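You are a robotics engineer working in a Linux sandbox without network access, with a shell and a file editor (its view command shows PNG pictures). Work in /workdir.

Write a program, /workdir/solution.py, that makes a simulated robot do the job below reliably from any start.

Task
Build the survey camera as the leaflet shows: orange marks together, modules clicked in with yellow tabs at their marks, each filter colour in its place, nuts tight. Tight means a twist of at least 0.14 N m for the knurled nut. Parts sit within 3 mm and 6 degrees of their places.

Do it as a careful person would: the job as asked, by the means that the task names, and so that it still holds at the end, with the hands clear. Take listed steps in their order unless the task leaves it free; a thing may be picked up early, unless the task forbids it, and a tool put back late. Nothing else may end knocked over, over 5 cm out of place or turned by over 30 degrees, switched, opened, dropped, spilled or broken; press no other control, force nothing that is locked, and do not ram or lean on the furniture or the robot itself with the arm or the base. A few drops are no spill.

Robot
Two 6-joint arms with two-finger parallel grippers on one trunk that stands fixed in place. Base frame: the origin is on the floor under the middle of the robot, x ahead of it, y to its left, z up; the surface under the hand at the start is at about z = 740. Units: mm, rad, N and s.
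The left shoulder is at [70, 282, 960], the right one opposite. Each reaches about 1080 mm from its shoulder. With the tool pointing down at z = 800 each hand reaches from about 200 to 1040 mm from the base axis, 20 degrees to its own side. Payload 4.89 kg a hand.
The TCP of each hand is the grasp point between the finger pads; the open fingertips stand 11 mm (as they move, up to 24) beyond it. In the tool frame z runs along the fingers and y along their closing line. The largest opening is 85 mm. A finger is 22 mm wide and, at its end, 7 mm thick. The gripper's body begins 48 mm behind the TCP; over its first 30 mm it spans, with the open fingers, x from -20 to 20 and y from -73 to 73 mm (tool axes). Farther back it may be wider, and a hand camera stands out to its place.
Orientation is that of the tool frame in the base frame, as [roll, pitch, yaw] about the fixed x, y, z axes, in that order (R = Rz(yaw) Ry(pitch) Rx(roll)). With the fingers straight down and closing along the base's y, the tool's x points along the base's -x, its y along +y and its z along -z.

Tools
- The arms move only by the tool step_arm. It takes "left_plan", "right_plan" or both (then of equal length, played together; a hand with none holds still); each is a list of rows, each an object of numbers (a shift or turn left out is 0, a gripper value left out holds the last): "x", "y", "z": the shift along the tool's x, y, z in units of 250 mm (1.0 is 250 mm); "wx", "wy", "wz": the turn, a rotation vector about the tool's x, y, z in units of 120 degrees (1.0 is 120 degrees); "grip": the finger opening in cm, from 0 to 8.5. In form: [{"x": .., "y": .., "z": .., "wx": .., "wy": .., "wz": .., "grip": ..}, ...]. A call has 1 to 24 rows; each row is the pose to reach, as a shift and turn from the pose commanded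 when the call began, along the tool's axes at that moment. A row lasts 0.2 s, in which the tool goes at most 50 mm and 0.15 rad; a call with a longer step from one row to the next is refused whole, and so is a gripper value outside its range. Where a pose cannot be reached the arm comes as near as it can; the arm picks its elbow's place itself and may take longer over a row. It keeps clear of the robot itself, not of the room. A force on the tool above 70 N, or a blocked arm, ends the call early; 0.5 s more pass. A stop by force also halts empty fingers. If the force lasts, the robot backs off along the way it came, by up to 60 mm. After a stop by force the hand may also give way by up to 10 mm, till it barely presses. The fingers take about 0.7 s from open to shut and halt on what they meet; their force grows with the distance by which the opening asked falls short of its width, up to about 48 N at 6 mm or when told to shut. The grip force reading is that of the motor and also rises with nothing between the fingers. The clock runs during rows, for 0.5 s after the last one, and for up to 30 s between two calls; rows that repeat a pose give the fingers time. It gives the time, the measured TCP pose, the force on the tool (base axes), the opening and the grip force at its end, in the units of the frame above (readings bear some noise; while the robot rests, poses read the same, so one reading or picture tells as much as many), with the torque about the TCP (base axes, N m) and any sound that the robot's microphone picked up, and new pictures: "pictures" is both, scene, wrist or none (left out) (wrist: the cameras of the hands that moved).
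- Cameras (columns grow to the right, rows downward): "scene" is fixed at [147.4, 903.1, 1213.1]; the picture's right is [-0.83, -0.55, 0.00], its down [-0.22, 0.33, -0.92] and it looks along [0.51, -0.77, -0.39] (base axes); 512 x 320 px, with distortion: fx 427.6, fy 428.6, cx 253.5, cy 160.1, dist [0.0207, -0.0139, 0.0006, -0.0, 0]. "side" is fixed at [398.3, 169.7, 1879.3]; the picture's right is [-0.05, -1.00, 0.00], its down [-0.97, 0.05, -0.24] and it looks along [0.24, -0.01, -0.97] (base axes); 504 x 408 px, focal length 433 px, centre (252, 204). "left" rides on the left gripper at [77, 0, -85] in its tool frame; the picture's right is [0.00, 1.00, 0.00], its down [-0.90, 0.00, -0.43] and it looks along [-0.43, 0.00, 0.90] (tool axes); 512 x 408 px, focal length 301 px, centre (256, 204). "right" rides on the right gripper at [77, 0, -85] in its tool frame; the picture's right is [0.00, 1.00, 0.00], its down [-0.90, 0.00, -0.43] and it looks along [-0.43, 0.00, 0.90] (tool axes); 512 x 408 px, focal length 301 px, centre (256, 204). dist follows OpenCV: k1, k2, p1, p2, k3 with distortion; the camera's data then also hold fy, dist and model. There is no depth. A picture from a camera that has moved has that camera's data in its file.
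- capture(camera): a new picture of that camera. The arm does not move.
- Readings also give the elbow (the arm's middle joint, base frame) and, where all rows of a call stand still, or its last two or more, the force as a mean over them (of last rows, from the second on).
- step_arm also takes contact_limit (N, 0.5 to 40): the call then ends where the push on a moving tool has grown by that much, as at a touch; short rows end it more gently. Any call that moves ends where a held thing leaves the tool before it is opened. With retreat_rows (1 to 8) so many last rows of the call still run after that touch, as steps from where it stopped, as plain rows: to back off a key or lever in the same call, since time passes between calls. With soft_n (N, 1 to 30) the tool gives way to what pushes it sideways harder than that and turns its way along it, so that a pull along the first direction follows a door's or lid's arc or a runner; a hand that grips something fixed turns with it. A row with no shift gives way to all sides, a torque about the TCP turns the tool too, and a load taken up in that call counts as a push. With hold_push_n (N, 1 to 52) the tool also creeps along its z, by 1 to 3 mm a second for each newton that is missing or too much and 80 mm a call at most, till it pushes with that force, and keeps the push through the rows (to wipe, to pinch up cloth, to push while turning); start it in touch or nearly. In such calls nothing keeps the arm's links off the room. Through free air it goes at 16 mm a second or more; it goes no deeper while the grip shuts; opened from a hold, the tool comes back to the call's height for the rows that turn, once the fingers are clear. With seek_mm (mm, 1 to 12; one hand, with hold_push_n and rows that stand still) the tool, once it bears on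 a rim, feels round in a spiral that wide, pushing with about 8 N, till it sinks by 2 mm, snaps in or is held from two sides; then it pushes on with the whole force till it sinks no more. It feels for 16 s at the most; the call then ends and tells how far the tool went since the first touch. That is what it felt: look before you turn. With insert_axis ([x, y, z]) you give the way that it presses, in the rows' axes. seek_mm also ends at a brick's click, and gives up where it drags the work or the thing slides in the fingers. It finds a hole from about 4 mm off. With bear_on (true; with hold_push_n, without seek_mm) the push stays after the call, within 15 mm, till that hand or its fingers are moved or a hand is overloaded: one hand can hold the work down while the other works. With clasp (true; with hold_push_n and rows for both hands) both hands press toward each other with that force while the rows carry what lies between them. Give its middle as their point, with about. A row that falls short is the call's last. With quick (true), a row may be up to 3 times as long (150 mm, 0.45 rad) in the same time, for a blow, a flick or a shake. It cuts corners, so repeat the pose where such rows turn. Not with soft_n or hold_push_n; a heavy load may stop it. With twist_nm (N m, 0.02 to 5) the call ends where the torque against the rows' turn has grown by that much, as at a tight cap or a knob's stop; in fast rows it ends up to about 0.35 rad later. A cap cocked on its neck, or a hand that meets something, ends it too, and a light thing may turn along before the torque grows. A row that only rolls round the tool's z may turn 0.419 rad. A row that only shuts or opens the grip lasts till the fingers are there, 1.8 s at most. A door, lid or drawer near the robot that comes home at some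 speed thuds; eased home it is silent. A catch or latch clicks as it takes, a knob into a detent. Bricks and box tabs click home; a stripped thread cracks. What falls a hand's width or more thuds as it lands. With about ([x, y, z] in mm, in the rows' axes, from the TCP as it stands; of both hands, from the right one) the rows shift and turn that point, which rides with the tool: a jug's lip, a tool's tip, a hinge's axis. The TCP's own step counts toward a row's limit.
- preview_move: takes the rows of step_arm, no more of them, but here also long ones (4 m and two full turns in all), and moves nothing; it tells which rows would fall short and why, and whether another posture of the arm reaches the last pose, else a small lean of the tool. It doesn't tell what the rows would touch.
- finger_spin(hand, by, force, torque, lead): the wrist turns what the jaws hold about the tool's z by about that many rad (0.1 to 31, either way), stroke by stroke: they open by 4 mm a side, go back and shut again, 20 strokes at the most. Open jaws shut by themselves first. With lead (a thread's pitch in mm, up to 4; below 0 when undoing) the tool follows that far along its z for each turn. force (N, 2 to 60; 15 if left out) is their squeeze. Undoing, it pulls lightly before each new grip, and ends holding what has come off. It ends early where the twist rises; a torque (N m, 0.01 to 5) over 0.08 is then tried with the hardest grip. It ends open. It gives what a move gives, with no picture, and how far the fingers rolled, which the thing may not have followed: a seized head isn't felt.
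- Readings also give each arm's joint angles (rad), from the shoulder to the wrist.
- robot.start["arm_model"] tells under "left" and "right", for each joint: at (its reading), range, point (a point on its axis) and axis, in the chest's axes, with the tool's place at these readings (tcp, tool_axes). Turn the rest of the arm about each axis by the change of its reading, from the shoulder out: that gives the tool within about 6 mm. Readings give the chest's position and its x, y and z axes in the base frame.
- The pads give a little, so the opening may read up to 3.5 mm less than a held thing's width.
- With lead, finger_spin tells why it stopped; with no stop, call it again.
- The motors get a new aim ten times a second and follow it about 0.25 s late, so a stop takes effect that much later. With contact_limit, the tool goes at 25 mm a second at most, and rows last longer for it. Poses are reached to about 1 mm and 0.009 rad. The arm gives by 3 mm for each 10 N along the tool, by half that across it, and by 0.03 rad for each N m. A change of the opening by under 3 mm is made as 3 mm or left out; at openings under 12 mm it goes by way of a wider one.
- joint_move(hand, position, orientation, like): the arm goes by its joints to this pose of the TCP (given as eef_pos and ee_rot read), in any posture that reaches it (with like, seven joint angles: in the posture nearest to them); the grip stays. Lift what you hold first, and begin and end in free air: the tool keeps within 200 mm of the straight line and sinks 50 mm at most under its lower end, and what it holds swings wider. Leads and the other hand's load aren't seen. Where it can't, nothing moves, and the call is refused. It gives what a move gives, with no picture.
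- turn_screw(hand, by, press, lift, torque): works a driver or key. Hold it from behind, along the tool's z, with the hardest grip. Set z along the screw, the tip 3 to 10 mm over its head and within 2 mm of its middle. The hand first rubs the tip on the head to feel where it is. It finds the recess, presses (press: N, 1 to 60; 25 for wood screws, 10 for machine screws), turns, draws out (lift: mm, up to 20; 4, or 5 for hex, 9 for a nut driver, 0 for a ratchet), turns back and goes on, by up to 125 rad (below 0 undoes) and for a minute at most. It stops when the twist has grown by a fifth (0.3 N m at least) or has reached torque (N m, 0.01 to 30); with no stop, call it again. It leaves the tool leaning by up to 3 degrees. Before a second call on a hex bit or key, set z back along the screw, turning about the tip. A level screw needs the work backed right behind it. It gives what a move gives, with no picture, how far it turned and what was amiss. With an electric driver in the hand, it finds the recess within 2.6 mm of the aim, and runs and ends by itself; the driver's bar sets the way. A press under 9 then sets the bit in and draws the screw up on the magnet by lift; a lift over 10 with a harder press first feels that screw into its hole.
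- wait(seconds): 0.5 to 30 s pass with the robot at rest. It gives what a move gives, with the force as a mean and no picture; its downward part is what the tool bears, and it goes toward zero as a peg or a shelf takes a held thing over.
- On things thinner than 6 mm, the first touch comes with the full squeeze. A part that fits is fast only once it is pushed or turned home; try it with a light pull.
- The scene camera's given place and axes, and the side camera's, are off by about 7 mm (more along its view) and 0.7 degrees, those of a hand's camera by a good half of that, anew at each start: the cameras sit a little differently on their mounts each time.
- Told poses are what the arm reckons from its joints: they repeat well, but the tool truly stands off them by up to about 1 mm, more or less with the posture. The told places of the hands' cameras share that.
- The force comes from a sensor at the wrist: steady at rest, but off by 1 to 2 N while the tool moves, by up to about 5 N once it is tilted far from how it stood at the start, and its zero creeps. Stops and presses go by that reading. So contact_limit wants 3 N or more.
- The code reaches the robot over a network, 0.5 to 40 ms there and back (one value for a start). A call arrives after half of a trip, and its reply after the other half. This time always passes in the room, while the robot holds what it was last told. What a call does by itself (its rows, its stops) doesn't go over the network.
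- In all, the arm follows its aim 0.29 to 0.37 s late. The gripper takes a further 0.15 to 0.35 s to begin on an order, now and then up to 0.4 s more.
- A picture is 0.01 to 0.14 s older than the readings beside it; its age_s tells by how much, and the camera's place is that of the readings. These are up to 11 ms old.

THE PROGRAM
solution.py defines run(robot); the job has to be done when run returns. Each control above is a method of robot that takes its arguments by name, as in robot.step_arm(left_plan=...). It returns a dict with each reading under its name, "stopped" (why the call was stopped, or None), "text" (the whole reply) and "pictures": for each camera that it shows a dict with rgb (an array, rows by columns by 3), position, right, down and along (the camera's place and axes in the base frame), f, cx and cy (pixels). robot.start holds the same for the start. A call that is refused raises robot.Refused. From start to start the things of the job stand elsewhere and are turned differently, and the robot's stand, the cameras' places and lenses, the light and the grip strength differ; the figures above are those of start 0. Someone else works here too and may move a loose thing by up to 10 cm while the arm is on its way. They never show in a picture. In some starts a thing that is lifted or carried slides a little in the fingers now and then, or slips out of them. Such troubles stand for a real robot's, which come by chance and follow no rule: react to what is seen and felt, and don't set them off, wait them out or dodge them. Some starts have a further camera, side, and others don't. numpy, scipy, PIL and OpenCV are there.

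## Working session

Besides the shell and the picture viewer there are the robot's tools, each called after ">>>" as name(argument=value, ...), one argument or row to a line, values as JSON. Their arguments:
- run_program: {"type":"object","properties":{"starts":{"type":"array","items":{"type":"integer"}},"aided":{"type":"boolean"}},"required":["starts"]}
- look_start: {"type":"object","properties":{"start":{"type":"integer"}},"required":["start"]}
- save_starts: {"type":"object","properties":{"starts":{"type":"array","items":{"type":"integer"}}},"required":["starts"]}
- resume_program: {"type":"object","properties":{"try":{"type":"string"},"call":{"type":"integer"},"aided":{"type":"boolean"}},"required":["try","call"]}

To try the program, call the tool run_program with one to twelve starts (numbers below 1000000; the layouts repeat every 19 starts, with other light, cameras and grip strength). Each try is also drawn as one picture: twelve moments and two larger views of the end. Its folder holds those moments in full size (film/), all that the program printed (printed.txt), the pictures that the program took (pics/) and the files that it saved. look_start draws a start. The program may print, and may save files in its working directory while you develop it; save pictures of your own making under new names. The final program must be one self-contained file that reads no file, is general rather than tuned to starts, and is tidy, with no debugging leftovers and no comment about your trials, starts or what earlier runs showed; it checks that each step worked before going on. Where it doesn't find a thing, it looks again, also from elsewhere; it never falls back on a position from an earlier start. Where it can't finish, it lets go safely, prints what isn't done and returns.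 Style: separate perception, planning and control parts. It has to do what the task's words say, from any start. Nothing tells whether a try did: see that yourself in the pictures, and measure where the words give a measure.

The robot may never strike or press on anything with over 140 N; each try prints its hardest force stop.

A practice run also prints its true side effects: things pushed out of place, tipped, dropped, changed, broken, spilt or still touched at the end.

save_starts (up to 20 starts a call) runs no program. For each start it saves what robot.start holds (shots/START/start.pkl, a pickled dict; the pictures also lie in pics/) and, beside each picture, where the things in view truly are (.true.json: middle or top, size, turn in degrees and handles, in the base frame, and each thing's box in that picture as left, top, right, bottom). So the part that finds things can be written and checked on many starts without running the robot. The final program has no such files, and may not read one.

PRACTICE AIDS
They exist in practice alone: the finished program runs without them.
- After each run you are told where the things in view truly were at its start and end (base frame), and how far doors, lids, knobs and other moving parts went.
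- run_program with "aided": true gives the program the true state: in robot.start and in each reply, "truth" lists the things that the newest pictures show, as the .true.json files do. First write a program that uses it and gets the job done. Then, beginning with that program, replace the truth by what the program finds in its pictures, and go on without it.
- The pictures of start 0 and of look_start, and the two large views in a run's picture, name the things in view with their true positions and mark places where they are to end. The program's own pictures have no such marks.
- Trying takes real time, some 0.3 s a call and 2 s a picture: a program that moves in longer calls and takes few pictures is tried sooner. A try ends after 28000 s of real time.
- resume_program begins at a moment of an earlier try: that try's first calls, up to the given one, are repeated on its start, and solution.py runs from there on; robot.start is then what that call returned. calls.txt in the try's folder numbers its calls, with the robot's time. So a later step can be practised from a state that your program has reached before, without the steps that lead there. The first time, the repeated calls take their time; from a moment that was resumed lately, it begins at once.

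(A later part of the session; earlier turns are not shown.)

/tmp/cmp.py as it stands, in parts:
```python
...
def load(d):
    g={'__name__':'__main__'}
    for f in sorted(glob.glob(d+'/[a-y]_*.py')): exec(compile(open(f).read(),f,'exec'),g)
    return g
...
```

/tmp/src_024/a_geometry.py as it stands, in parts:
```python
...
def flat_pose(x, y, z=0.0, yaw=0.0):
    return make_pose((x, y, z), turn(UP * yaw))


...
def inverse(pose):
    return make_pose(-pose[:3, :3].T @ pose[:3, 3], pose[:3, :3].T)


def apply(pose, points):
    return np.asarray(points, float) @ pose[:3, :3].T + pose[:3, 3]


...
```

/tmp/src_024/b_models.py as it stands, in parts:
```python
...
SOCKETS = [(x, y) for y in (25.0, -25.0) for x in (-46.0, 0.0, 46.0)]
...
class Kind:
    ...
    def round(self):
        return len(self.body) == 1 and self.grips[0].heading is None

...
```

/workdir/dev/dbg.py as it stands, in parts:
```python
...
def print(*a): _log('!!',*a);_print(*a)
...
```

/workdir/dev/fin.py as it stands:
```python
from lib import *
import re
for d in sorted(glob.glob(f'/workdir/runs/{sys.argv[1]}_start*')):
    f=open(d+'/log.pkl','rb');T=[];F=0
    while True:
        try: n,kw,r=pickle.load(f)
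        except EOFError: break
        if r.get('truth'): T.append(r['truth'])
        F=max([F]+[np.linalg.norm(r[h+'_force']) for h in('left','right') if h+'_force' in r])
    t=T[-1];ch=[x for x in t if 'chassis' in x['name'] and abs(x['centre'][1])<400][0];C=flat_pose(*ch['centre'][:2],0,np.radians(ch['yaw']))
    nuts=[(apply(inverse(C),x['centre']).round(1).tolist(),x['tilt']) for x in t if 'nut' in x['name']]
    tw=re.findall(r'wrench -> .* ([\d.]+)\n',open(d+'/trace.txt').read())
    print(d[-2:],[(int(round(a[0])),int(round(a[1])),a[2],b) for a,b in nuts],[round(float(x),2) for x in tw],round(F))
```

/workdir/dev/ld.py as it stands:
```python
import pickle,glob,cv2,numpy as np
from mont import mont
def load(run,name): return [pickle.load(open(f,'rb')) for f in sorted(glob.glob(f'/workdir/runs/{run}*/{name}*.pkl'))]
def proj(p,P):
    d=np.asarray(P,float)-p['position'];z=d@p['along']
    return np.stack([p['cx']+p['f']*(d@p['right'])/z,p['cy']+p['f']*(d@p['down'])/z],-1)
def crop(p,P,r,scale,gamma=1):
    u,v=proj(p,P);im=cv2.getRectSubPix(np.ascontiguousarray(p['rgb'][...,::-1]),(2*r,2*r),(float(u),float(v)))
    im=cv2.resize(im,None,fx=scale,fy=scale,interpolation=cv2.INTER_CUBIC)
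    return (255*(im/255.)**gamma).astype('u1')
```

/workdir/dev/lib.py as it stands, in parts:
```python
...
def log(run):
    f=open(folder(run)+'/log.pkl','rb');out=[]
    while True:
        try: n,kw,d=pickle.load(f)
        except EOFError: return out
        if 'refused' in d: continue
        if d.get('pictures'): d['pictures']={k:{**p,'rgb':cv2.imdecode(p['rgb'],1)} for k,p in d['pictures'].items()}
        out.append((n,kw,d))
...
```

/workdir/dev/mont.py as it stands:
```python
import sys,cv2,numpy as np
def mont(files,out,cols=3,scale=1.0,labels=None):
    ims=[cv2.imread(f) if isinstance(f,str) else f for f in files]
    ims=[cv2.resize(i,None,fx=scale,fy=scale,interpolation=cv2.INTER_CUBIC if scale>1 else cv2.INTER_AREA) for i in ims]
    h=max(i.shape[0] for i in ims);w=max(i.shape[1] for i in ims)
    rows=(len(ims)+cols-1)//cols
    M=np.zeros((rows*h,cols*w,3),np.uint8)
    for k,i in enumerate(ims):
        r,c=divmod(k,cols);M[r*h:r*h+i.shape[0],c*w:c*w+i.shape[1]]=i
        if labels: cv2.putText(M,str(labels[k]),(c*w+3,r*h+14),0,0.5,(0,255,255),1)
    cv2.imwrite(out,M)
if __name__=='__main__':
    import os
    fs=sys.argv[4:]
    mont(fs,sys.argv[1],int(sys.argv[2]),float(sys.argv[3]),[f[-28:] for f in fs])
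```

>>> run_program(
  starts=[87,88,89,90,91,92,93,94,95,96,97,98],
  aided=true,
)

```text
start 87: the program ran to its end; ended at 1426 s after 497 calls; force stops 0; side effects: none; picture: runs/024_start87/film.png
truly, at the start (base frame, mm): camera chassis middle [774.0, 27.0, 763.0], turned -31.0 degrees; sensor board middle [825.0, 280.0, 755.0], turned -91.0 degrees; filter cup middle [727.0, -155.0, 760.0], turned -73.0 degrees; filter cup middle [646.0, -370.0, 752.0], turned 82.0 degrees; filter cup middle [552.0, -280.0, 752.0], turned 158.0 degrees; filter cup middle [556.0, -209.0, 752.0], turned -4.0 degrees; filter cup middle [649.0, -226.0, 760.0], turned -165.0 degrees; filter cup middle [700.0, -279.0, 760.0], turned 104.0 degrees; camera cover middle [821.0, -212.0, 766.0], turned -87.0 degrees; sensor module middle [718.0, 368.0, 758.0], turned -64.0 degrees; sensor module middle [695.0, 298.0, 758.0], turned 52.0 degrees; sensor module middle [739.0, 205.0, 758.0], turned 9.0 degrees; sensor module middle [690.0, 448.0, 750.0], turned 158.0 degrees; sensor module middle [564.0, 273.0, 750.0], turned -73.0 degrees; sensor module middle [626.0, 170.0, 758.0], turned 150.0 degrees; knurled nut middle [618.0, 109.0, 746.0], turned -95.0 degrees
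truly, at the end (base frame, mm): camera chassis middle [781.0, 36.0, 763.0], turned -40.0 degrees; sensor board middle [781.0, 37.0, 755.0], turned -40.0 degrees; filter cup middle [731.0, 47.0, 766.0], turned -83.0 degrees; filter cup middle [762.0, 86.0, 766.0], turned -122.0 degrees; filter cup middle [765.0, 19.0, 766.0], turned 163.0 degrees; filter cup middle [796.0, 56.0, 766.0], turned 18.0 degrees; filter cup middle [801.0, -11.0, 766.0], turned -160.0 degrees; filter cup middle [832.0, 27.0, 766.0], turned 109.0 degrees; camera cover middle [782.0, 36.0, 771.0], turned -40.0 degrees; sensor module middle [800.0, -12.0, 760.0], turned -40.0 degrees; sensor module middle [762.0, 86.0, 760.0], turned -41.0 degrees; sensor module middle [832.0, 26.0, 760.0], turned -40.0 degrees; sensor module middle [797.0, 56.0, 760.0], turned -40.0 degrees; sensor module middle [730.0, 47.0, 760.0], turned -40.0 degrees; sensor module middle [765.0, 18.0, 760.0], turned -41.0 degrees; knurled nut middle [861.0, 22.0, 783.0], turned -69.0 degrees
DONE 18 [] 1425.7

start 88: the program ran to its end; ended at 1441 s after 514 calls; force stops 0; side effects: none; picture: runs/024_start88/film.png
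truly, at the start (base frame, mm): camera chassis middle [763.0, -55.0, 763.0], turned 142.0 degrees; sensor board middle [806.0, 178.0, 755.0], turned -87.0 degrees; filter cup middle [531.0, -116.0, 752.0], turned -66.0 degrees; filter cup middle [858.0, -183.0, 752.0], turned 174.0 degrees; filter cup middle [491.0, -55.0, 752.0], turned 31.0 degrees; filter cup middle [510.0, -216.0, 752.0], turned 124.0 degrees; filter cup middle [628.0, -99.0, 752.0], turned 87.0 degrees; filter cup middle [679.0, -303.0, 760.0], turned -94.0 degrees; camera cover middle [797.0, -351.0, 766.0], turned -86.0 degrees; sensor module middle [688.0, 260.0, 758.0], turned -73.0 degrees; sensor module middle [667.0, 201.0, 758.0], turned 148.0 degrees; sensor module middle [661.0, 149.0, 758.0], turned 179.0 degrees; sensor module middle [598.0, 289.0, 758.0], turned 168.0 degrees; sensor module middle [615.0, 214.0, 758.0], turned -6.0 degrees; sensor module middle [570.0, 47.0, 750.0], turned 26.0 degrees; knurled nut middle [640.0, -41.0, 746.0], turned -83.0 degrees
truly, at the end (base frame, mm): camera chassis middle [758.0, -50.0, 763.0], turned 140.0 degrees; sensor board middle [758.0, -51.0, 755.0], turned 140.0 degrees; filter cup middle [809.0, -61.0, 766.0], turned -52.0 degrees; filter cup middle [777.0, -98.0, 766.0], turned -92.0 degrees; filter cup middle [774.0, -32.0, 766.0], turned 6.0 degrees; filter cup middle [743.0, -69.0, 766.0], turned 144.0 degrees; filter cup middle [740.0, -2.0, 766.0], turned 32.0 degrees; filter cup middle [707.0, -39.0, 766.0], turned -89.0 degrees; camera cover middle [758.0, -50.0, 771.0], turned 140.0 degrees; sensor module middle [778.0, -99.0, 760.0], turned 141.0 degrees; sensor module middle [810.0, -61.0, 760.0], turned 140.0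 degrees; sensor module middle [774.0, -31.0, 760.0], turned 140.0 degrees; sensor module middle [739.0, -2.0, 760.0], turned 140.0 degrees; sensor module middle [707.0, -40.0, 760.0], turned 141.0 degrees; sensor module middle [742.0, -70.0, 760.0], turned 141.0 degrees; knurled nut middle [730.0, 27.0, 783.0], turned -23.0 degrees
Trying again: the cover slipped from the fingers.
DONE 18 [] 1441.0

start 89: the program ran to its end; ended at 1545 s after 584 calls; force stops 0; side effects: none; picture: runs/024_start89/film.png
truly, at the start (base frame, mm): camera chassis middle [895.0, -30.0, 763.0], turned -38.0 degrees; sensor board middle [913.0, 194.0, 755.0], turned -171.0 degrees; filter cup middle [791.0, -288.0, 760.0], turned 101.0 degrees; filter cup middle [805.0, -223.0, 760.0], turned -43.0 degrees; filter cup middle [680.0, -86.0, 752.0], turned -71.0 degrees; filter cup middle [797.0, -356.0, 760.0], turned -2.0 degrees; filter cup middle [651.0, -270.0, 752.0], turned 59.0 degrees; filter cup middle [915.0, -437.0, 752.0], turned 166.0 degrees; camera cover middle [906.0, -275.0, 766.0], turned -88.0 degrees; sensor module middle [774.0, 320.0, 758.0], turned 7.0 degrees; sensor module middle [776.0, 247.0, 758.0], turned -125.0 degrees; sensor module middle [803.0, 165.0, 758.0], turned -30.0 degrees; sensor module middle [752.0, 400.0, 750.0], turned 161.0 degrees; sensor module middle [664.0, 264.0, 750.0], turned -114.0 degrees; sensor module middle [649.0, 191.0, 750.0], turned -166.0 degrees; knurled nut middle [761.0, 46.0, 746.0], turned -49.0 degrees
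truly, at the end (base frame, mm): camera chassis middle [778.0, -8.0, 763.0], turned -39.0 degrees; sensor board middle [778.0, -8.0, 755.0], turned -39.0 degrees; filter cup middle [728.0, 1.0, 766.0], turned 108.0 degrees; filter cup middle [759.0, 40.0, 766.0], turned 53.0 degrees; filter cup middle [764.0, -27.0, 766.0], turned -75.0 degrees; filter cup middle [795.0, 11.0, 766.0], turned 4.0 degrees; filter cup middle [799.0, -56.0, 766.0], turned 155.0 degrees; filter cup middle [831.0, -18.0, 766.0], turned 171.0 degrees; camera cover middle [779.0, -8.0, 771.0], turned -39.0 degrees; sensor module middle [763.0, -28.0, 760.0], turned -38.0 degrees; sensor module middle [758.0, 40.0, 760.0], turned -38.0 degrees; sensor module middle [830.0, -17.0, 760.0], turned -38.0 degrees; sensor module middle [727.0, 1.0, 760.0], turned -42.0 degrees; sensor module middle [799.0, -56.0, 760.0], turned -39.0 degrees; sensor module middle [794.0, 11.0, 760.0], turned -39.0 degrees; knurled nut middle [859.0, -20.0, 783.0], turned 83.0 degrees
Trying again: the fingers met something on their way down to the yellow filter cup.
Trying again: the yellow filter cup lies otherwise than planned.
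DONE 18 [] 1544.8

start 90: the program ran to its end; ended at 1529 s after 560 calls; force stops 0; side effects: none; picture: runs/024_start90/film.png
truly, at the start (base frame, mm): camera chassis middle [938.0, 61.0, 763.0], turned -175.0 degrees; sensor board middle [966.0, 251.0, 755.0], turned 68.0 degrees; filter cup middle [705.0, -190.0, 752.0], turned -107.0 degrees; filter cup middle [705.0, -286.0, 752.0], turned 7.0 degrees; filter cup middle [741.0, 42.0, 752.0], turned 0.0 degrees; filter cup middle [817.0, -314.0, 760.0], turned 12.0 degrees; filter cup middle [921.0, -407.0, 752.0], turned 21.0 degrees; filter cup middle [722.0, -401.0, 752.0], turned -61.0 degrees; camera cover middle [910.0, -194.0, 766.0], turned 13.0 degrees; sensor module middle [864.0, 444.0, 750.0], turned -146.0 degrees; sensor module middle [837.0, 293.0, 758.0], turned 80.0 degrees; sensor module middle [823.0, 212.0, 758.0], turned 1.0 degrees; sensor module middle [788.0, 453.0, 750.0], turned 62.0 degrees; sensor module middle [695.0, 300.0, 750.0], turned 97.0 degrees; sensor module middle [760.0, 120.0, 750.0], turned 59.0 degrees; knurled nut middle [700.0, 92.0, 746.0], turned 102.0 degrees
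truly, at the end (base frame, mm): camera chassis middle [781.0, -9.0, 763.0], turned -176.0 degrees; sensor board middle [781.0, -9.0, 755.0], turned -177.0 degrees; filter cup middle [825.0, 19.0, 766.0], turned -74.0 degrees; filter cup middle [829.0, -30.0, 766.0], turned 11.0 degrees; filter cup middle [780.0, 15.0, 766.0], turned -11.0 degrees; filter cup middle [783.0, -33.0, 766.0], turned 97.0 degrees; filter cup middle [735.0, 12.0, 766.0], turned -5.0 degrees; filter cup middle [737.0, -36.0, 766.0], turned -12.0 degrees; camera cover middle [780.0, -9.0, 771.0], turned -176.0 degrees; sensor module middle [737.0, -37.0, 760.0], turned -176.0 degrees; sensor module middle [783.0, -34.0, 760.0], turned -178.0 degrees; sensor module middle [780.0, 16.0, 760.0], turned -176.0 degrees; sensor module middle [826.0, 18.0, 760.0], turned -176.0 degrees; sensor module middle [829.0, -31.0, 760.0], turned -177.0 degrees; sensor module middle [734.0, 13.0, 760.0], turned -176.0 degrees; knurled nut middle [713.0, -55.0, 783.0], turned 150.0 degrees
DONE 18 [] 1529.3

start 91: the program ran to its end; ended at 1558 s after 598 calls; force stops 0; side effects: none; picture: runs/024_start91/film.png
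truly, at the start (base frame, mm): camera chassis middle [724.0, -37.0, 763.0], turned -90.0 degrees; sensor board middle [745.0, 219.0, 755.0], turned -92.0 degrees; filter cup middle [514.0, -266.0, 752.0], turned 133.0 degrees; filter cup middle [632.0, -101.0, 752.0], turned -72.0 degrees; filter cup middle [825.0, 2.0, 752.0], turned -116.0 degrees; filter cup middle [613.0, -466.0, 752.0], turned 116.0 degrees; filter cup middle [584.0, -313.0, 760.0], turned 102.0 degrees; filter cup middle [641.0, -206.0, 760.0], turned 95.0 degrees; camera cover middle [756.0, -275.0, 766.0], turned -88.0 degrees; sensor module middle [637.0, 385.0, 750.0], turned 145.0 degrees; sensor module middle [656.0, 218.0, 758.0], turned -55.0 degrees; sensor module middle [699.0, 117.0, 758.0], turned 128.0 degrees; sensor module middle [536.0, 305.0, 758.0], turned 1.0 degrees; sensor module middle [637.0, 265.0, 758.0], turned -96.0 degrees; sensor module middle [554.0, 147.0, 758.0], turned 78.0 degrees; knurled nut middle [611.0, 50.0, 746.0], turned -140.0 degrees
truly, at the end (base frame, mm): camera chassis middle [725.0, -34.0, 763.0], turned -91.0 degrees; sensor board middle [725.0, -34.0, 755.0], turned -91.0 degrees; filter cup middle [701.0, 12.0, 766.0], turned 97.0 degrees; filter cup middle [751.0, 12.0, 766.0], turned -45.0 degrees; filter cup middle [701.0, -32.0, 766.0], turned -159.0 degrees; filter cup middle [750.0, -35.0, 766.0], turned -174.0 degrees; filter cup middle [699.0, -79.0, 766.0], turned 146.0 degrees; filter cup middle [749.0, -80.0, 766.0], turned 94.0 degrees; camera cover middle [725.0, -33.0, 771.0], turned -91.0 degrees; sensor module middle [701.0, 13.0, 760.0], turned -91.0 degrees; sensor module middle [750.0, -34.0, 760.0], turned -91.0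 degrees; sensor module middle [700.0, -33.0, 760.0], turned -91.0 degrees; sensor module middle [699.0, -79.0, 760.0], turned -91.0 degrees; sensor module middle [751.0, 12.0, 760.0], turned -91.0 degrees; sensor module middle [749.0, -80.0, 760.0], turned -91.0 degrees; knurled nut middle [685.0, 38.0, 783.0], turned -79.0 degrees
Trying again: the module slipped from the fingers.
Trying again: the module at (46, -25) did not go in.
Trying again: the yellow filter cup slipped from the fingers.
DONE 18 [] 1557.8

start 92: the program ran to its end; ended at 1502 s after 515 calls; force stops 0; side effects: none; picture: runs/024_start92/film.png
truly, at the start (base frame, mm): camera chassis middle [858.0, -77.0, 763.0], turned 110.0 degrees; sensor board middle [861.0, 142.0, 755.0], turned -99.0 degrees; filter cup middle [601.0, -434.0, 752.0], turned -114.0 degrees; filter cup middle [728.0, -480.0, 752.0], turned 171.0 degrees; filter cup middle [677.0, -252.0, 760.0], turned -126.0 degrees; filter cup middle [730.0, -402.0, 760.0], turned 10.0 degrees; filter cup middle [720.0, -309.0, 760.0], turned 113.0 degrees; filter cup middle [736.0, -28.0, 752.0], turned -27.0 degrees; camera cover middle [856.0, -325.0, 766.0], turned -88.0 degrees; sensor module middle [753.0, 255.0, 758.0], turned -70.0 degrees; sensor module middle [753.0, 185.0, 758.0], turned -105.0 degrees; sensor module middle [677.0, -26.0, 750.0], turned -80.0 degrees; sensor module middle [660.0, 351.0, 750.0], turned 152.0 degrees; sensor module middle [614.0, 197.0, 750.0], turned -132.0 degrees; sensor module middle [598.0, 43.0, 750.0], turned 6.0 degrees; knurled nut middle [594.0, -108.0, 746.0], turned -6.0 degrees
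truly, at the end (base frame, mm): camera chassis middle [800.0, -42.0, 763.0], turned 111.0 degrees; sensor board middle [800.0, -41.0, 755.0], turned 111.0 degrees; filter cup middle [840.0, -74.0, 766.0], turned -124.0 degrees; filter cup middle [794.0, -92.0, 766.0], turned -47.0 degrees; filter cup middle [824.0, -31.0, 766.0], turned -150.0 degrees; filter cup middle [777.0, -49.0, 766.0], turned 1.0 degrees; filter cup middle [807.0, 11.0, 766.0], turned 179.0 degrees; filter cup middle [761.0, -7.0, 766.0], turned -21.0 degrees; camera cover middle [800.0, -41.0, 771.0], turned 111.0 degrees; sensor module middle [840.0, -75.0, 760.0], turned 111.0 degrees; sensor module middle [761.0, -7.0, 760.0], turned 110.0 degrees; sensor module middle [824.0, -32.0, 760.0], turned 110.0 degrees; sensor module middle [807.0, 11.0, 760.0], turned 111.0 degrees; sensor module middle [777.0, -50.0, 760.0], turned 109.0 degrees; knurled nut middle [736.0, 10.0, 783.0], turned 70.0 degrees; knurled nut middle [813.0, 39.0, 783.0], turned -175.0 degrees
DONE 18 [] 1502.3

start 93: the program ran to its end; ended at 1606 s after 592 calls; force stops 0; side effects: none; picture: runs/024_start93/film.png
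truly, at the start (base frame, mm): camera chassis middle [801.0, -30.0, 763.0], turned -1.0 degrees; sensor board middle [910.0, 141.0, 755.0], turned 88.0 degrees; filter cup middle [938.0, -123.0, 752.0], turned 113.0 degrees; filter cup middle [631.0, -316.0, 752.0], turned 106.0 degrees; filter cup middle [831.0, -142.0, 752.0], turned 5.0 degrees; filter cup middle [607.0, -221.0, 752.0], turned -62.0 degrees; filter cup middle [698.0, -330.0, 760.0], turned -91.0 degrees; filter cup middle [768.0, -505.0, 752.0], turned -42.0 degrees; camera cover middle [871.0, -303.0, 766.0], turned -87.0 degrees; sensor module middle [788.0, 383.0, 750.0], turned -128.0 degrees; sensor module middle [794.0, 206.0, 758.0], turned 164.0 degrees; sensor module middle [783.0, 158.0, 758.0], turned 68.0 degrees; sensor module middle [764.0, 251.0, 758.0], turned 147.0 degrees; sensor module middle [603.0, 202.0, 750.0], turned 144.0 degrees; sensor module middle [583.0, 43.0, 750.0], turned 91.0 degrees; knurled nut middle [633.0, -93.0, 746.0], turned -104.0 degrees
truly, at the end (base frame, mm): camera chassis middle [786.0, -56.0, 763.0], turned -2.0 degrees; sensor board middle [786.0, -56.0, 755.0], turned -2.0 degrees; filter cup middle [740.0, -78.0, 766.0], turned 141.0 degrees; filter cup middle [742.0, -28.0, 766.0], turned 103.0 degrees; filter cup middle [786.0, -80.0, 766.0], turned -42.0 degrees; filter cup middle [787.0, -32.0, 766.0], turned -19.0 degrees; filter cup middle [832.0, -82.0, 766.0], turned -138.0 degrees; filter cup middle [833.0, -32.0, 766.0], turned -2.0 degrees; camera cover middle [786.0, -55.0, 771.0], turned -2.0 degrees; sensor module middle [785.0, -81.0, 760.0], turned -1.0 degrees; sensor module middle [739.0, -79.0, 760.0], turned -5.0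 degrees; sensor module middle [787.0, -31.0, 760.0], turned -2.0 degrees; sensor module middle [833.0, -32.0, 760.0], turned -1.0 degrees; sensor module middle [831.0, -82.0, 760.0], turned -3.0 degrees; sensor module middle [741.0, -29.0, 760.0], turned -3.0 degrees; knurled nut middle [713.0, -94.0, 783.0], turned -47.0 degrees
DONE 18 [] 1605.8

start 94: the program ran to its end; ended at 1499 s after 538 calls; force stops 0; side effects: none; picture: runs/024_start94/film.png
truly, at the start (base frame, mm): camera chassis middle [861.0, 87.0, 763.0], turned 144.0 degrees; sensor board middle [880.0, 332.0, 755.0], turned -92.0 degrees; filter cup middle [613.0, -64.0, 752.0], turned 84.0 degrees; filter cup middle [611.0, -172.0, 752.0], turned 7.0 degrees; filter cup middle [722.0, 115.0, 752.0], turned -58.0 degrees; filter cup middle [727.0, -248.0, 760.0], turned 134.0 degrees; filter cup middle [680.0, 12.0, 752.0], turned 142.0 degrees; filter cup middle [842.0, -355.0, 752.0], turned -80.0 degrees; camera cover middle [856.0, -175.0, 766.0], turned -88.0 degrees; sensor module middle [737.0, 532.0, 750.0], turned -130.0 degrees; sensor module middle [795.0, 331.0, 758.0], turned 40.0 degrees; sensor module middle [795.0, 233.0, 758.0], turned 69.0 degrees; sensor module middle [685.0, 375.0, 758.0], turned 117.0 degrees; sensor module middle [600.0, 303.0, 750.0], turned -142.0 degrees; sensor module middle [704.0, 257.0, 758.0], turned -48.0 degrees; knurled nut middle [660.0, 148.0, 746.0], turned 169.0 degrees
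truly, at the end (base frame, mm): camera chassis middle [779.0, 54.0, 763.0], turned 144.0 degrees; sensor board middle [779.0, 54.0, 755.0], turned 144.0 degrees; filter cup middle [831.0, 47.0, 766.0], turned 93.0 degrees; filter cup middle [803.0, 7.0, 766.0], turned 105.0 degrees; filter cup middle [795.0, 73.0, 766.0], turned -70.0 degrees; filter cup middle [765.0, 34.0, 766.0], turned 144.0 degrees; filter cup middle [758.0, 100.0, 766.0], turned 166.0 degrees; filter cup middle [727.0, 61.0, 766.0], turned -58.0 degrees; camera cover middle [779.0, 54.0, 771.0], turned 144.0 degrees; sensor module middle [794.0, 74.0, 760.0], turned 145.0 degrees; sensor module middle [765.0, 34.0, 760.0], turned 143.0 degrees; sensor module middle [757.0, 101.0, 760.0], turned 144.0 degrees; sensor module middle [802.0, 6.0, 760.0], turned 143.0 degrees; sensor module middle [831.0, 47.0, 760.0], turned 145.0 degrees; sensor module middle [727.0, 61.0, 760.0], turned 143.0 degrees; knurled nut middle [861.0, 45.0, 783.0], turned 174.0 degrees
DONE 18 [] 1499.4

start 95: the program ran to its end; ended at 1473 s after 523 calls; force stops 0; side effects: none; picture: runs/024_start95/film.png
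truly, at the start (base frame, mm): camera chassis middle [784.0, 125.0, 763.0], turned 170.0 degrees; sensor board middle [816.0, 364.0, 755.0], turned 75.0 degrees; filter cup middle [572.0, 38.0, 752.0], turned -8.0 degrees; filter cup middle [775.0, -384.0, 752.0], turned 143.0 degrees; filter cup middle [563.0, -130.0, 752.0], turned 75.0 degrees; filter cup middle [803.0, -76.0, 760.0], turned 170.0 degrees; filter cup middle [558.0, 125.0, 752.0], turned -120.0 degrees; filter cup middle [891.0, 8.0, 752.0], turned -91.0 degrees; camera cover middle [770.0, -214.0, 766.0], turned -10.0 degrees; sensor module middle [666.0, 429.0, 758.0], turned 168.0 degrees; sensor module middle [703.0, 335.0, 758.0], turned -105.0 degrees; sensor module middle [703.0, 265.0, 758.0], turned -30.0 degrees; sensor module middle [695.0, 567.0, 750.0], turned 143.0 degrees; sensor module middle [550.0, 366.0, 750.0], turned 128.0 degrees; sensor module middle [609.0, 318.0, 758.0], turned 118.0 degrees; knurled nut middle [604.0, 179.0, 746.0], turned 145.0 degrees
truly, at the end (base frame, mm): camera chassis middle [762.0, 65.0, 763.0], turned 154.0 degrees; sensor board middle [763.0, 65.0, 755.0], turned 154.0 degrees; filter cup middle [815.0, 67.0, 766.0], turned -6.0 degrees; filter cup middle [794.0, 23.0, 766.0], turned 88.0 degrees; filter cup middle [774.0, 86.0, 766.0], turned 79.0 degrees; filter cup middle [753.0, 42.0, 766.0], turned 123.0 degrees; filter cup middle [733.0, 106.0, 766.0], turned -131.0 degrees; filter cup middle [711.0, 62.0, 766.0], turned -81.0 degrees; camera cover middle [762.0, 65.0, 771.0], turned 154.0 degrees; sensor module middle [815.0, 67.0, 760.0], turned 154.0 degrees; sensor module middle [793.0, 22.0, 760.0], turned 154.0 degrees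; sensor module middle [774.0, 88.0, 760.0], turned 154.0 degrees; sensor module middle [710.0, 63.0, 760.0], turned 154.0 degrees; sensor module middle [752.0, 43.0, 760.0], turned 154.0 degrees; sensor module middle [732.0, 108.0, 760.0], turned 154.0 degrees; knurled nut middle [808.0, -2.0, 783.0], turned -163.0 degrees
Trying again: the nut at (-71, 41) did not go in.
DONE 18 [] 1473.0

start 96: the program ran to its end; ended at 1617 s after 547 calls; force stops 0; side effects: none; picture: runs/024_start96/film.png
truly, at the start (base frame, mm): camera chassis middle [715.0, -116.0, 763.0], turned 80.0 degrees; sensor board middle [763.0, 135.0, 755.0], turned -94.0 degrees; filter cup middle [512.0, -335.0, 752.0], turned -11.0 degrees; filter cup middle [818.0, -123.0, 752.0], turned -74.0 degrees; filter cup middle [639.0, -460.0, 760.0], turned 43.0 degrees; filter cup middle [641.0, -580.0, 752.0], turned -121.0 degrees; filter cup middle [794.0, -537.0, 752.0], turned -158.0 degrees; filter cup middle [623.0, -355.0, 760.0], turned -10.0 degrees; camera cover middle [756.0, -375.0, 766.0], turned -88.0 degrees; sensor module middle [621.0, 305.0, 750.0], turned 76.0 degrees; sensor module middle [653.0, 135.0, 758.0], turned -105.0 degrees; sensor module middle [746.0, 39.0, 758.0], turned -104.0 degrees; sensor module middle [578.0, 185.0, 758.0], turned 23.0 degrees; sensor module middle [607.0, 136.0, 758.0], turned -113.0 degrees; sensor module middle [589.0, 34.0, 758.0], turned -179.0 degrees; knurled nut middle [599.0, -42.0, 746.0], turned -35.0 degrees
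truly, at the end (base frame, mm): camera chassis middle [707.0, -109.0, 763.0], turned 79.0 degrees; sensor board middle [708.0, -109.0, 755.0], turned 79.0 degrees; filter cup middle [724.0, -160.0, 766.0], turned -48.0 degrees; filter cup middle [675.0, -149.0, 766.0], turned -39.0 degrees; filter cup middle [732.0, -115.0, 766.0], turned 132.0 degrees; filter cup middle [684.0, -104.0, 766.0], turned -57.0 degrees; filter cup middle [742.0, -70.0, 766.0], turned -54.0 degrees; filter cup middle [693.0, -59.0, 766.0], turned -81.0 degrees; camera cover middle [708.0, -109.0, 771.0], turned 79.0 degrees; sensor module middle [674.0, -150.0, 760.0], turned 79.0 degrees; sensor module middle [723.0, -159.0, 760.0], turned 79.0 degrees; sensor module middle [732.0, -114.0, 760.0], turned 78.0 degrees; sensor module middle [683.0, -105.0, 760.0], turned 79.0 degrees; sensor module middle [692.0, -59.0, 760.0], turned 78.0 degrees; sensor module middle [741.0, -69.0, 760.0], turned 79.0 degrees; knurled nut middle [653.0, -171.0, 783.0], turned 10.0 degrees
Trying again: the module slipped from the fingers.
Trying again: the fingers did not close on the module.
Trying again: the module lies otherwise than planned.
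DONE 18 [] 1617.2

start 97: the program ran to its end; ended at 1457 s after 553 calls; force stops 0; side effects: none; picture: runs/024_start97/film.png
truly, at the start (base frame, mm): camera chassis middle [917.0, -22.0, 763.0], turned 88.0 degrees; sensor board middle [916.0, 228.0, 755.0], turned -93.0 degrees; filter cup middle [730.0, -17.0, 752.0], turned -59.0 degrees; filter cup middle [815.0, -332.0, 760.0], turned -68.0 degrees; filter cup middle [776.0, -431.0, 752.0], turned -34.0 degrees; filter cup middle [814.0, -260.0, 760.0], turned 71.0 degrees; filter cup middle [822.0, -15.0, 752.0], turned -97.0 degrees; filter cup middle [665.0, -254.0, 752.0], turned 50.0 degrees; camera cover middle [906.0, -275.0, 766.0], turned -88.0 degrees; sensor module middle [830.0, 316.0, 758.0], turned -25.0 degrees; sensor module middle [838.0, 232.0, 758.0], turned 19.0 degrees; sensor module middle [870.0, 131.0, 758.0], turned -14.0 degrees; sensor module middle [662.0, 266.0, 750.0], turned 69.0 degrees; sensor module middle [672.0, 179.0, 750.0], turned 81.0 degrees; sensor module middle [782.0, 151.0, 758.0], turned 31.0 degrees; knurled nut middle [645.0, 94.0, 746.0], turned -117.0 degrees
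truly, at the end (base frame, mm): camera chassis middle [821.0, -13.0, 763.0], turned 87.0 degrees; sensor board middle [821.0, -13.0, 755.0], turned 87.0 degrees; filter cup middle [843.0, -60.0, 766.0], turned -122.0 degrees; filter cup middle [794.0, -58.0, 766.0], turned -27.0 degrees; filter cup middle [845.0, -15.0, 766.0], turned 84.0 degrees; filter cup middle [796.0, -12.0, 766.0], turned 114.0 degrees; filter cup middle [848.0, 31.0, 766.0], turned -26.0 degrees; filter cup middle [799.0, 34.0, 766.0], turned 2.0 degrees; camera cover middle [821.0, -13.0, 771.0], turned 87.0 degrees; sensor module middle [843.0, -61.0, 760.0], turned 87.0 degrees; sensor module middle [796.0, -12.0, 760.0], turned 86.0 degrees; sensor module middle [798.0, 34.0, 760.0], turned 87.0 degrees; sensor module middle [848.0, 31.0, 760.0], turned 87.0 degrees; sensor module middle [793.0, -58.0, 760.0], turned 86.0 degrees; knurled nut middle [783.0, 60.0, 783.0], turned -44.0 degrees; knurled nut middle [865.0, 56.0, 783.0], turned -74.0 degrees
DONE 18 [] 1456.8

start 98: the program ran to its end; ended at 1375 s after 473 calls; force stops 0; side effects: none; picture: runs/024_start98/film.png
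truly, at the start (base frame, mm): camera chassis middle [818.0, 17.0, 763.0], turned -90.0 degrees; sensor board middle [841.0, 326.0, 755.0], turned -165.0 degrees; filter cup middle [609.0, -376.0, 752.0], turned -122.0 degrees; filter cup middle [787.0, -395.0, 752.0], turned 138.0 degrees; filter cup middle [731.0, -241.0, 760.0], turned 74.0 degrees; filter cup middle [921.0, -8.0, 752.0], turned 130.0 degrees; filter cup middle [599.0, -110.0, 752.0], turned -139.0 degrees; filter cup middle [620.0, -34.0, 752.0], turned 31.0 degrees; camera cover middle [856.0, -225.0, 766.0], turned -88.0 degrees; sensor module middle [736.0, 332.0, 758.0], turned -117.0 degrees; sensor module middle [743.0, 236.0, 758.0], turned 170.0 degrees; sensor module middle [733.0, 104.0, 750.0], turned -95.0 degrees; sensor module middle [667.0, 357.0, 758.0], turned 8.0 degrees; sensor module middle [660.0, 316.0, 758.0], turned -91.0 degrees; sensor module middle [617.0, 183.0, 750.0], turned -44.0 degrees; knurled nut middle [716.0, -6.0, 746.0], turned -81.0 degrees
truly, at the end (base frame, mm): camera chassis middle [818.0, 17.0, 763.0], turned -88.0 degrees; sensor board middle [819.0, 17.0, 755.0], turned -87.0 degrees; filter cup middle [793.0, 61.0, 766.0], turned -165.0 degrees; filter cup middle [842.0, 63.0, 766.0], turned -161.0 degrees; filter cup middle [793.0, 16.0, 766.0], turned 113.0 degrees; filter cup middle [844.0, 19.0, 766.0], turned 162.0 degrees; filter cup middle [796.0, -30.0, 766.0], turned -107.0 degrees; filter cup middle [846.0, -28.0, 766.0], turned -42.0 degrees; camera cover middle [818.0, 16.0, 771.0], turned -87.0 degrees; sensor module middle [846.0, -28.0, 760.0], turned -87.0 degrees; sensor module middle [792.0, 62.0, 760.0], turned -87.0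 degrees; sensor module middle [844.0, 18.0, 760.0], turned -87.0 degrees; sensor module middle [794.0, 16.0, 760.0], turned -86.0 degrees; sensor module middle [842.0, 64.0, 760.0], turned -87.0 degrees; sensor module middle [796.0, -30.0, 760.0], turned -88.0 degrees; knurled nut middle [781.0, -56.0, 783.0], turned -18.0 degrees
Trying again: the module lies otherwise than planned.
DONE 18 [] 1374.8
```

```bash
cd /workdir/dev; cat > t31.py <<'E'
from lib import *
W=[];P={'module':[],'cup':[],'cover':[],'board':[]}
for d in sorted(glob.glob('/workdir/runs/02[0124]_*')):
    f=open(d+'/log.pkl','rb');T=None
    while True:
        try: n,kw,r=pickle.load(f)
        except EOFError: break
        t=r.get('truth')
        if t and n=='capture' and sum('module' in x['name'] and abs(x['centre'][1])<600 for x in t)>=5 and any('chassis' in x['name'] and abs(x['centre'][1])<300 for x in t): T=t
    ch=[x for x in T if 'chassis' in x['name'] and abs(x['centre'][1])<300][0]
    C=flat_pose(*ch['centre'],np.radians(ch['yaw']))
    for x in T:
        p=apply(inverse(C),np.array(x['centre'],float))
        if np.linalg.norm(p[:2])>70: continue
        for k in P:
            if k in x['name'] and not(k=='cover' and '84' in d[-2:]):
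                e=np.min(np.linalg.norm(np.array(SOCKETS)-p[:2],axis=1)) if k in('module','cup') else np.linalg.norm(p[:2])
                P[k].append((round(e,1),round(abs((x['yaw']-ch['yaw']+180)%360-180),1) if k!='cup' else 0,x['tilt'],os.path.basename(d)))
for k,v in P.items(): print(k,len(v),'pos',[(a[0],a[3][-2:]) for a in sorted(v,key=lambda a:-a[0])[:5]],'yaw',[(a[1],a[3][-2:]) for a in sorted(v,key=lambda a:-a[1])[:8]],'tilt',max(a[2] for a in v))
E
python3 t31.py; python3 fin.py 024; grep -c "does not show" ../runs/024_*/trace.txt | tr '\n' ' '
```

```text
module 264 pos [(np.float64(1.8), '84'), (np.float64(1.7), '56'), (np.float64(1.7), '84'), (np.float64(1.5), '56'), (np.float64(1.5), '57')] yaw [(4.0, '60'), (3.0, '80'), (3.0, '89'), (3.0, '93'), (2.0, '56'), (2.0, '63'), (2.0, '63'), (2.0, '67')] tilt 0
cup 258 pos [(np.float64(21.6), '84'), (np.float64(2.6), '58'), (np.float64(2.4), '84'), (np.float64(2.3), '61'), (np.float64(2.3), '69')] yaw [(0, '55'), (0, '55'), (0, '55'), (0, '55'), (0, '55'), (0, '55'), (0, '57'), (0, '57')] tilt 71
cover 39 pos [(np.float64(1.4), '58'), (np.float64(1.4), '61'), (np.float64(1.4), '65'), (np.float64(1.4), '68'), (np.float64(1.4), '72')] yaw [(1.0, '79'), (1.0, '98'), (0.0, '55'), (0.0, '57'), (0.0, '58'), (0.0, '59'), (0.0, '61'), (0.0, '62')] tilt 0
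board 44 pos [(np.float64(1.4), '56'), (np.float64(1.4), '78'), (np.float64(1.4), '84'), (np.float64(1.0), '57'), (np.float64(1.0), '58')] yaw [(1.0, '63'), (1.0, '70'), (1.0, '72'), (1.0, '74'), (1.0, '77'), (1.0, '80'), (1.0, '82'), (1.0, '90')] tilt 0
87 [(70, 41, 783.0, 0)] [0.11, 0.2, 0.21, 0.11, 0.23, 0.21] 39
88 [(71, -41, 783.0, 0)] [0.08, 0.2, 0.22, 0.21, 0.2] 39
89 [(70, 42, 783.0, 0)] [0.2, 0.22, 0.22, 0.21] 39
90 [(71, 41, 783.0, 0)] [0.13, 0.22, 0.21, 0.21, 0.21] 40
91 [(-71, -41, 783.0, 0)] [0.09, 0.2, 0.21, 0.29, 0.22] 39
92 [(72, 41, 783.0, 0)] [0.21, 0.26, 0.22, 0.2] 42
93 [(-72, -40, 783.0, 0)] [0.24, 0.21, 0.2, 0.15, 0.02, 0.22] 37
94 [(-72, -41, 783.0, 0)] [0.2, 0.24, 0.21, 0.04, 0.2, 0.21] 39
95 [(-71, 40, 783.0, 0)] [0.2, 0.22, 0.2, 0.2] 38
96 [(-71, 41, 783.0, 0)] [0.22, 0.2, 0.2, 0.24] 40
97 [(71, 42, 783.0, 0)] [0.26, 0.15, 0.07, 0.23, 0.25, 0.25] 38
98 [(72, -40, 783.0, 0)] [0.22, 0.21, 0.27, 0.21] 38
../runs/024_start87/trace.txt:0 ../runs/024_start88/trace.txt:0 ../runs/024_start89/trace.txt:0 ../runs/024_start90/trace.txt:0 ../runs/024_start91/trace.txt:0 ../runs/024_start92/trace.txt:0 ../runs/024_start93/trace.txt:0 ../runs/024_start94/trace.txt:0 ../runs/024_start95/trace.txt:0 ../runs/024_start96/trace.txt:0 ../runs/024_start97/trace.txt:0 ../runs/024_start98/trace.txt:0 
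```

```bash
cd /workdir; cat src/a_geometry.py | head -40; sed -n 1,140p src/b_models.py
```

```text
"""Builds the survey camera: board, six modules, six filter cups, cover, four nuts.

Lengths are in mm, angles in rad and forces in N. Poses are 4 x 4 matrices. A part's own frame
has its origin in the middle of its underside and z up; on chassis, board and cover, x runs
along the length and the orange mark lies at negative x and y.
"""
import collections
import contextlib
import functools
import itertools
from dataclasses import dataclass, replace

import cv2
import numpy as np
from scipy import ndimage
from scipy.spatial.distance import cdist
from scipy.spatial.transform import Rotation

# ======================================================================================
# Geometry
# ======================================================================================

UP = np.array([0.0, 0.0, 1.0])


def wrap(angle):
    return (angle + np.pi) % (2 * np.pi) - np.pi


def direction(angle):
    return np.array([np.cos(angle), np.sin(angle)])


def make_pose(position=(0, 0, 0), rotation=None):
    pose = np.eye(4)
    pose[:3, 3] = position
    if rotation is not None:
        pose[:3, :3] = rotation
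    return pose


# ======================================================================================
# The kit: dimensions, the leaflet's plan, and the edges by which each part is recognised
# ======================================================================================

BENCH_Z = 740.0
TRAY_FLOOR = 8.0
TRAY_RIM = 16.0
SOCKETS = [(x, y) for y in (25.0, -25.0) for x in (-46.0, 0.0, 46.0)]
FILTER_ORDER = ['green', 'red', 'white', 'blue', 'yellow', 'purple']  # as SOCKETS
STUDS = [(-71.0, -41.0), (71.0, 41.0), (-71.0, 41.0), (71.0, -41.0)]
STUD_TOP = 46.0
TAB_ANGLE = np.radians(200)
BOARD_SEAT = 8.0       # heights over the chassis' underside
MODULE_SEAT = 10.0
CUP_SEAT = 14.0
COVER_SEAT = 12.0
NUT_SEAT = 37.0
THREAD_PITCH = 0.8
THREAD_TURN = 37.5     # from the thread's start down to the cover

# Hues, as the logarithms of red over green and of blue over green.
BENCH_HUE = (-0.30, 0.20)
TRAY_HUE = (0.62, -0.08)
FILTER_HUES = {'green': (-0.66, -0.47), 'red': (0.92, -0.05), 'white': (0.0, 0.0),
               'blue': (-0.37, 0.54), 'yellow': (0.19, -1.15), 'purple': (0.35, 0.58)}
# Every paint in the scene: its hue, its brightness and how far that varies, and the share of it
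# that mirrors its surroundings.
PAINTS = {'bench': (BENCH_HUE, -0.05, 0.25, 0.0), 'tray': (TRAY_HUE, 0.25, 0.3, 0.05),
          'tray rim': ((0.7, -0.05), -0.05, 0.45, 0.2),
          'dark': ((-0.04, 0.07), -1.0, 0.45, 0.45), 'board': ((-0.22, 0.42), -0.3, 0.25, 0.2),
          'shaded white': ((-0.05, 0.05), -0.15, 0.4, 0.55),
          **{name: (hue, 0.45 if name == 'white' else -0.3, 0.3, 0.15) for name, hue in FILTER_HUES.items()}}

# How the colour changes on crossing an edge outward, as weights of red, green and blue.
ANY = (0.0, 0.0, 0.0)
BRIGHTER = (0.58, 0.58, 0.58)
DARKER = (-0.58, -0.58, -0.58)
BLUER = (0.0, 0.3, 0.95)
REDDER = (0.97, 0.2, 0.0)
LESS_RED = (-0.55, 0.35, 0.75)
LESS_WHITE = (0.0, -0.7, -0.7)
LESS_YELLOW = (-0.3, -0.8, 0.5)


def circle(x, y, radius, count=24, hole=False):
    """An outline: level points with their outward normals."""
    normals = direction(np.arange(count) * 2 * np.pi / count).T
    return np.array([x, y]) + radius * normals, -normals if hole else normals


def rectangle(length, width, corner=0.0, spacing=6.0, corner_count=0, x=0.0, hole=False):
    points, normals = [], []
    for side in range(4):
        out, half = (length / 2, width / 2) if side % 2 == 0 else (width / 2, length / 2)
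        count = max(1, round(2 * (half - corner) / spacing))
        along = ((np.arange(count) + 0.5) / count * 2 - 1) * (half - corner)
        arc = direction((np.arange(corner_count) + 0.5) / max(corner_count, 1) * np.pi / 2).T
        spin = turn(UP * side * np.pi / 2)[:2, :2].T
        points += [np.c_[np.full(count, out), along] @ spin,
                   ([out - corner, half - corner] + corner * arc) @ spin]
        normals += [np.tile([1.0, 0.0], (count, 1)) @ spin, arc @ spin]
    return np.vstack(points) + [x, 0], np.vstack(normals) * (-1 if hole else 1)


def rim(outline, low, high, eye, colour, only=None):
    """Edge samples (point, tangent, normal, colour) of an upright wall seen from eye: its foot
    where it faces the eye, else its top. only keeps the 'near' or the 'far' ones."""
    points, normals = outline
    near = np.sum((eye[:2] - points) * normals, axis=1) > 0
    zero = np.zeros(len(points))
    rows = np.c_[points, np.where(near, low, high), -normals[:, 1], normals[:, 0], zero,
                 normals, zero, np.tile(colour, (len(points), 1))]
    return rows if only is None else rows[near == (only == 'near')]


def flanks(x, y, radius, low, high, eye, colour, count=5):
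    """Edge samples of the two straight sides of an upright cylinder."""
    offset = eye[:2] - (x, y)
    distance = np.linalg.norm(offset)
    if distance < 0.2 * abs(eye[2]) + radius:
        return np.empty((0, 12))
    bearing, spread = np.arctan2(offset[1], offset[0]), np.arccos(radius / distance)
    normals = direction(bearing + np.array([-spread, spread])).T
    return np.array([[*((x, y) + radius * n), z, *UP, *n, 0, *colour]
                     for n in normals for z in np.linspace(low, high, count)])


def clear_of(rows, cylinders, eye, either_side=False):
    """The samples that no upright cylinder (x, y, radius, low, high) hides or, with
    either_side, stands behind."""
    if len(cylinders) == 0 or len(rows) == 0:
        return rows
    cylinders = np.asarray(cylinders, float)
    ray = eye - rows[:, :3]
    slope = (ray[:, :2] / ray[:, 2:])[:, None]
    offset = rows[:, None, :2] - cylinders[:, :2]
    low, high = cylinders[:, 3] - rows[:, 2:3], cylinders[:, 4] - rows[:, 2:3]
    if not either_side:
        low = np.maximum(low, 0.0)
    rise = -np.sum(offset * slope, axis=2) / (np.sum(slope ** 2, axis=2) + 1e-9)
    rise = np.minimum(np.maximum(rise, low), high)
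    hit = (np.linalg.norm(offset + rise[..., None] * slope, axis=2) < cylinders[:, 2]) & (high > low)
    return rows[~hit.any(axis=1)]


POSTS = [(x, y, r, 0, top) for x, y in STUDS for r, top in ((5.0, 35.0), (3.2, STUD_TOP + 0.5))]
CONNECTOR = [(x, 0, 5.0, 2, 13.4) for x in np.linspace(-20, 20, 9)]
HANDLE = [(x, 0, 9.0, 25, 37.5) for x in np.linspace(-19, 19, 7)]
LENS_BLOCK = [(0, y, 7.3, 8, 20) for y in (-4, 0, 4)]


def chassis_rim_edges(eye):
    rows = [rim(rectangle(166, 106, 10, 5, 3), 11.7, 11.7, eye, DARKER),
            rim(rectangle(160.2, 100.2, 15, 6, hole=True), 11.7, 11.7, eye, DARKER, 'near')]
    return np.vstack([clear_of(np.vstack(rows), POSTS, eye)]
                     + [flanks(x, y, 4.5, 14, 30, eye, ANY) for x, y in STUDS])


def chassis_edges(eye):
    ribs = [rim(rectangle(4.2, 79.5, spacing=8, x=x), 6.8, 6.8, eye, DARKER, 'near') for x in (-52, 0, 52)]
    return np.vstack([chassis_rim_edges(eye), clear_of(np.vstack(ribs), POSTS, eye)])


def board_edges(eye):
    rows = [rim(rectangle(128, 86, 4, 5), 0.3, 2, eye, REDDER)]
    for x, y in SOCKETS:
        rows += [rim(circle(x, y, 16.0), 2, 5.7, eye, BLUER),
                 rim(circle(x, y, 13.3, hole=True), 2, 5.7, eye, BLUER)]
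    return np.vstack([clear_of(np.vstack(rows), CONNECTOR, eye),
                      rim(rectangle(47.8, 7.9, spacing=3), 13.5, 13.5, eye, DARKER)])


def module_edges(eye):
    tab = apply(flat_pose(0, 0, 0, TAB_ANGLE), (13.0, 0, 0))
    base = rim(circle(0, 0, 12.6, 36), 0.3, 7.7, eye, BRIGHTER)
    block = rim(rectangle(13.1, 20.8, 6.5, 2.5, 4), 19.4, 19.4, eye, ANY, 'far')
    points, normals = rectangle(2.0, 6.4, spacing=1.6, x=12.8)
    spin = turn(UP * TAB_ANGLE)[:2, :2].T
    marker = rim((points @ spin, normals @ spin), 5.9, 8.3, eye, LESS_YELLOW)
```

```bash
cd /workdir/dev; python3 - <<'E'
from lib import *
import re
C=collections.Counter();mx=0
for d in sorted(glob.glob('/workdir/runs/02[124]_*')):
    f=open(d+'/log.pkl','rb')
    while True:
        try: n,kw,r=pickle.load(f)
        except EOFError: break
        if r.get('heard'): C[re.sub(r'[\d.]+','#',str(r['heard']))[:70]]+=1
        for h in('left','right'):
            if h+'_force' in r: mx=max(mx,np.linalg.norm(r[h+'_force']))
print(C.most_common(12),mx)
E
grep -n "#" ../src/*.py | grep -v "# ====" | cut -d: -f3- | cut -c1-130
```

```text
[('snap', 204)] 42.34760914148519
# Geometry
# The kit: dimensions, the leaflet's plan, and the edges by which each part is recognised
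FILTER_ORDER = ['green', 'red', 'white', 'blue', 'yellow', 'purple']  # as SOCKETS
BOARD_SEAT = 8.0       # heights over the chassis' underside
THREAD_TURN = 37.5     # from the thread's start down to the cover
# Hues, as the logarithms of red over green and of blue over green.
# Every paint in the scene: its hue, its brightness and how far that varies, and the share of it
# that mirrors its surroundings.
# How the colour changes on crossing an edge outward, as weights of red, green and blue.
# Perception: pictures, and fitting a part's edges to them
SLIDE = (5, 5, 0, 0, 0, 0)            # what a fit may change, along and about the part's axes
# Perception: finding the parts in a picture
PLAIN_MARK = 0.25    # an orange mark that shows this plainly is beyond doubt
# Perception: finding a stray part, however it lies, by paint that nothing else explains
        expected = np.where((paints < 0) & ~beyond, 0.5, 2.0)    # for what shows in none of the paints
# Perception: what is known of the bench and of everything on it
STATION = 680.0    # the kit lies within this distance of the chassis
        self.misses = []    # the places where handling a part has failed
        self.lost_at = {}   # by the name of a part, where it was last known to be
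        self.unsure = []    # sightings that have to be checked from near by
# Planning: what the arms reach, and the ways there
SHOULDER = np.array([60.0, 420.0, 960.0])    # of the left arm, on its upright axis
WRIST_OFFSET = 133.0                         # from the plane of the arm's links, toward the other arm
STRETCH_LIMIT = 811.0                        # from shoulder to wrist; the arm is straight at 817
UPRIGHT_REACH = 895.0                        # from the shoulder's axis, with the fingers straight down
LEANING_REACH = 170.0                        # how much farther a leaning tool gets
PARKED = np.array([450.0, 480.0, 1000.0])    # the left hand; the right one mirrors it
MEETING = np.array([540.0, 60.0, 1150.0])    # where it holds a part up for the other hand
HOVER = 62.0                                 # parts are looked at and carried from this much higher
# Planning: how to take a part, and where to put it
FITTING_TILTS = {NUT: 1, MODULE: 13}    # degrees by which the tool may lean on them as they go in
SPIN_START = np.radians(75)    # of the wrist, which leaves room for the strokes that run a nut down
# Control: one arm with its gripper and camera
# Control: looking, and moving parts about
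# Viewpoints on a part: the camera's distance, heading and tilt (degrees), and how far aside it looks.
        self.move = None    # the move that last took hold of a part
# Control: the job
PATIENCE = 24          # moves and recoveries for one step
# How far over its seat a part stands once it is in its socket or on its thread, before it goes home.
TIGHT = 0.14           # N m
```

```bash
cd /workdir; cat src/[a-y]_*.py > solution.py; python3 -m py_compile solution.py; awk 'length>120' solution.py | wc -l; grep -n "truth\|open(\|pickle\|import os\|sleep" solution.py; python3 -m pyflakes solution.py 2>&1 | head; python3 - <<'E'
import ast,re
s=open('/workdir/solution.py').read();t=ast.parse(s)
names=[n.name for n in ast.walk(t) if isinstance(n,(ast.FunctionDef,ast.ClassDef))]+[x.id for n in t.body if isinstance(n,ast.Assign) for tg in n.targets for x in ast.walk(tg) if isinstance(x,ast.Name)]
print([n for n in set(names) if len(re.findall(r'\b'+n+r'\b',s))<2])
E
wc -l solution.py; md5sum solution.py; cp solution.py /tmp/final_025.py
```

```text
0
python3.13: No module named pyflakes
[]
2583 solution.py
a1aee0d8312be94f07875d634720b2f0  solution.py
```

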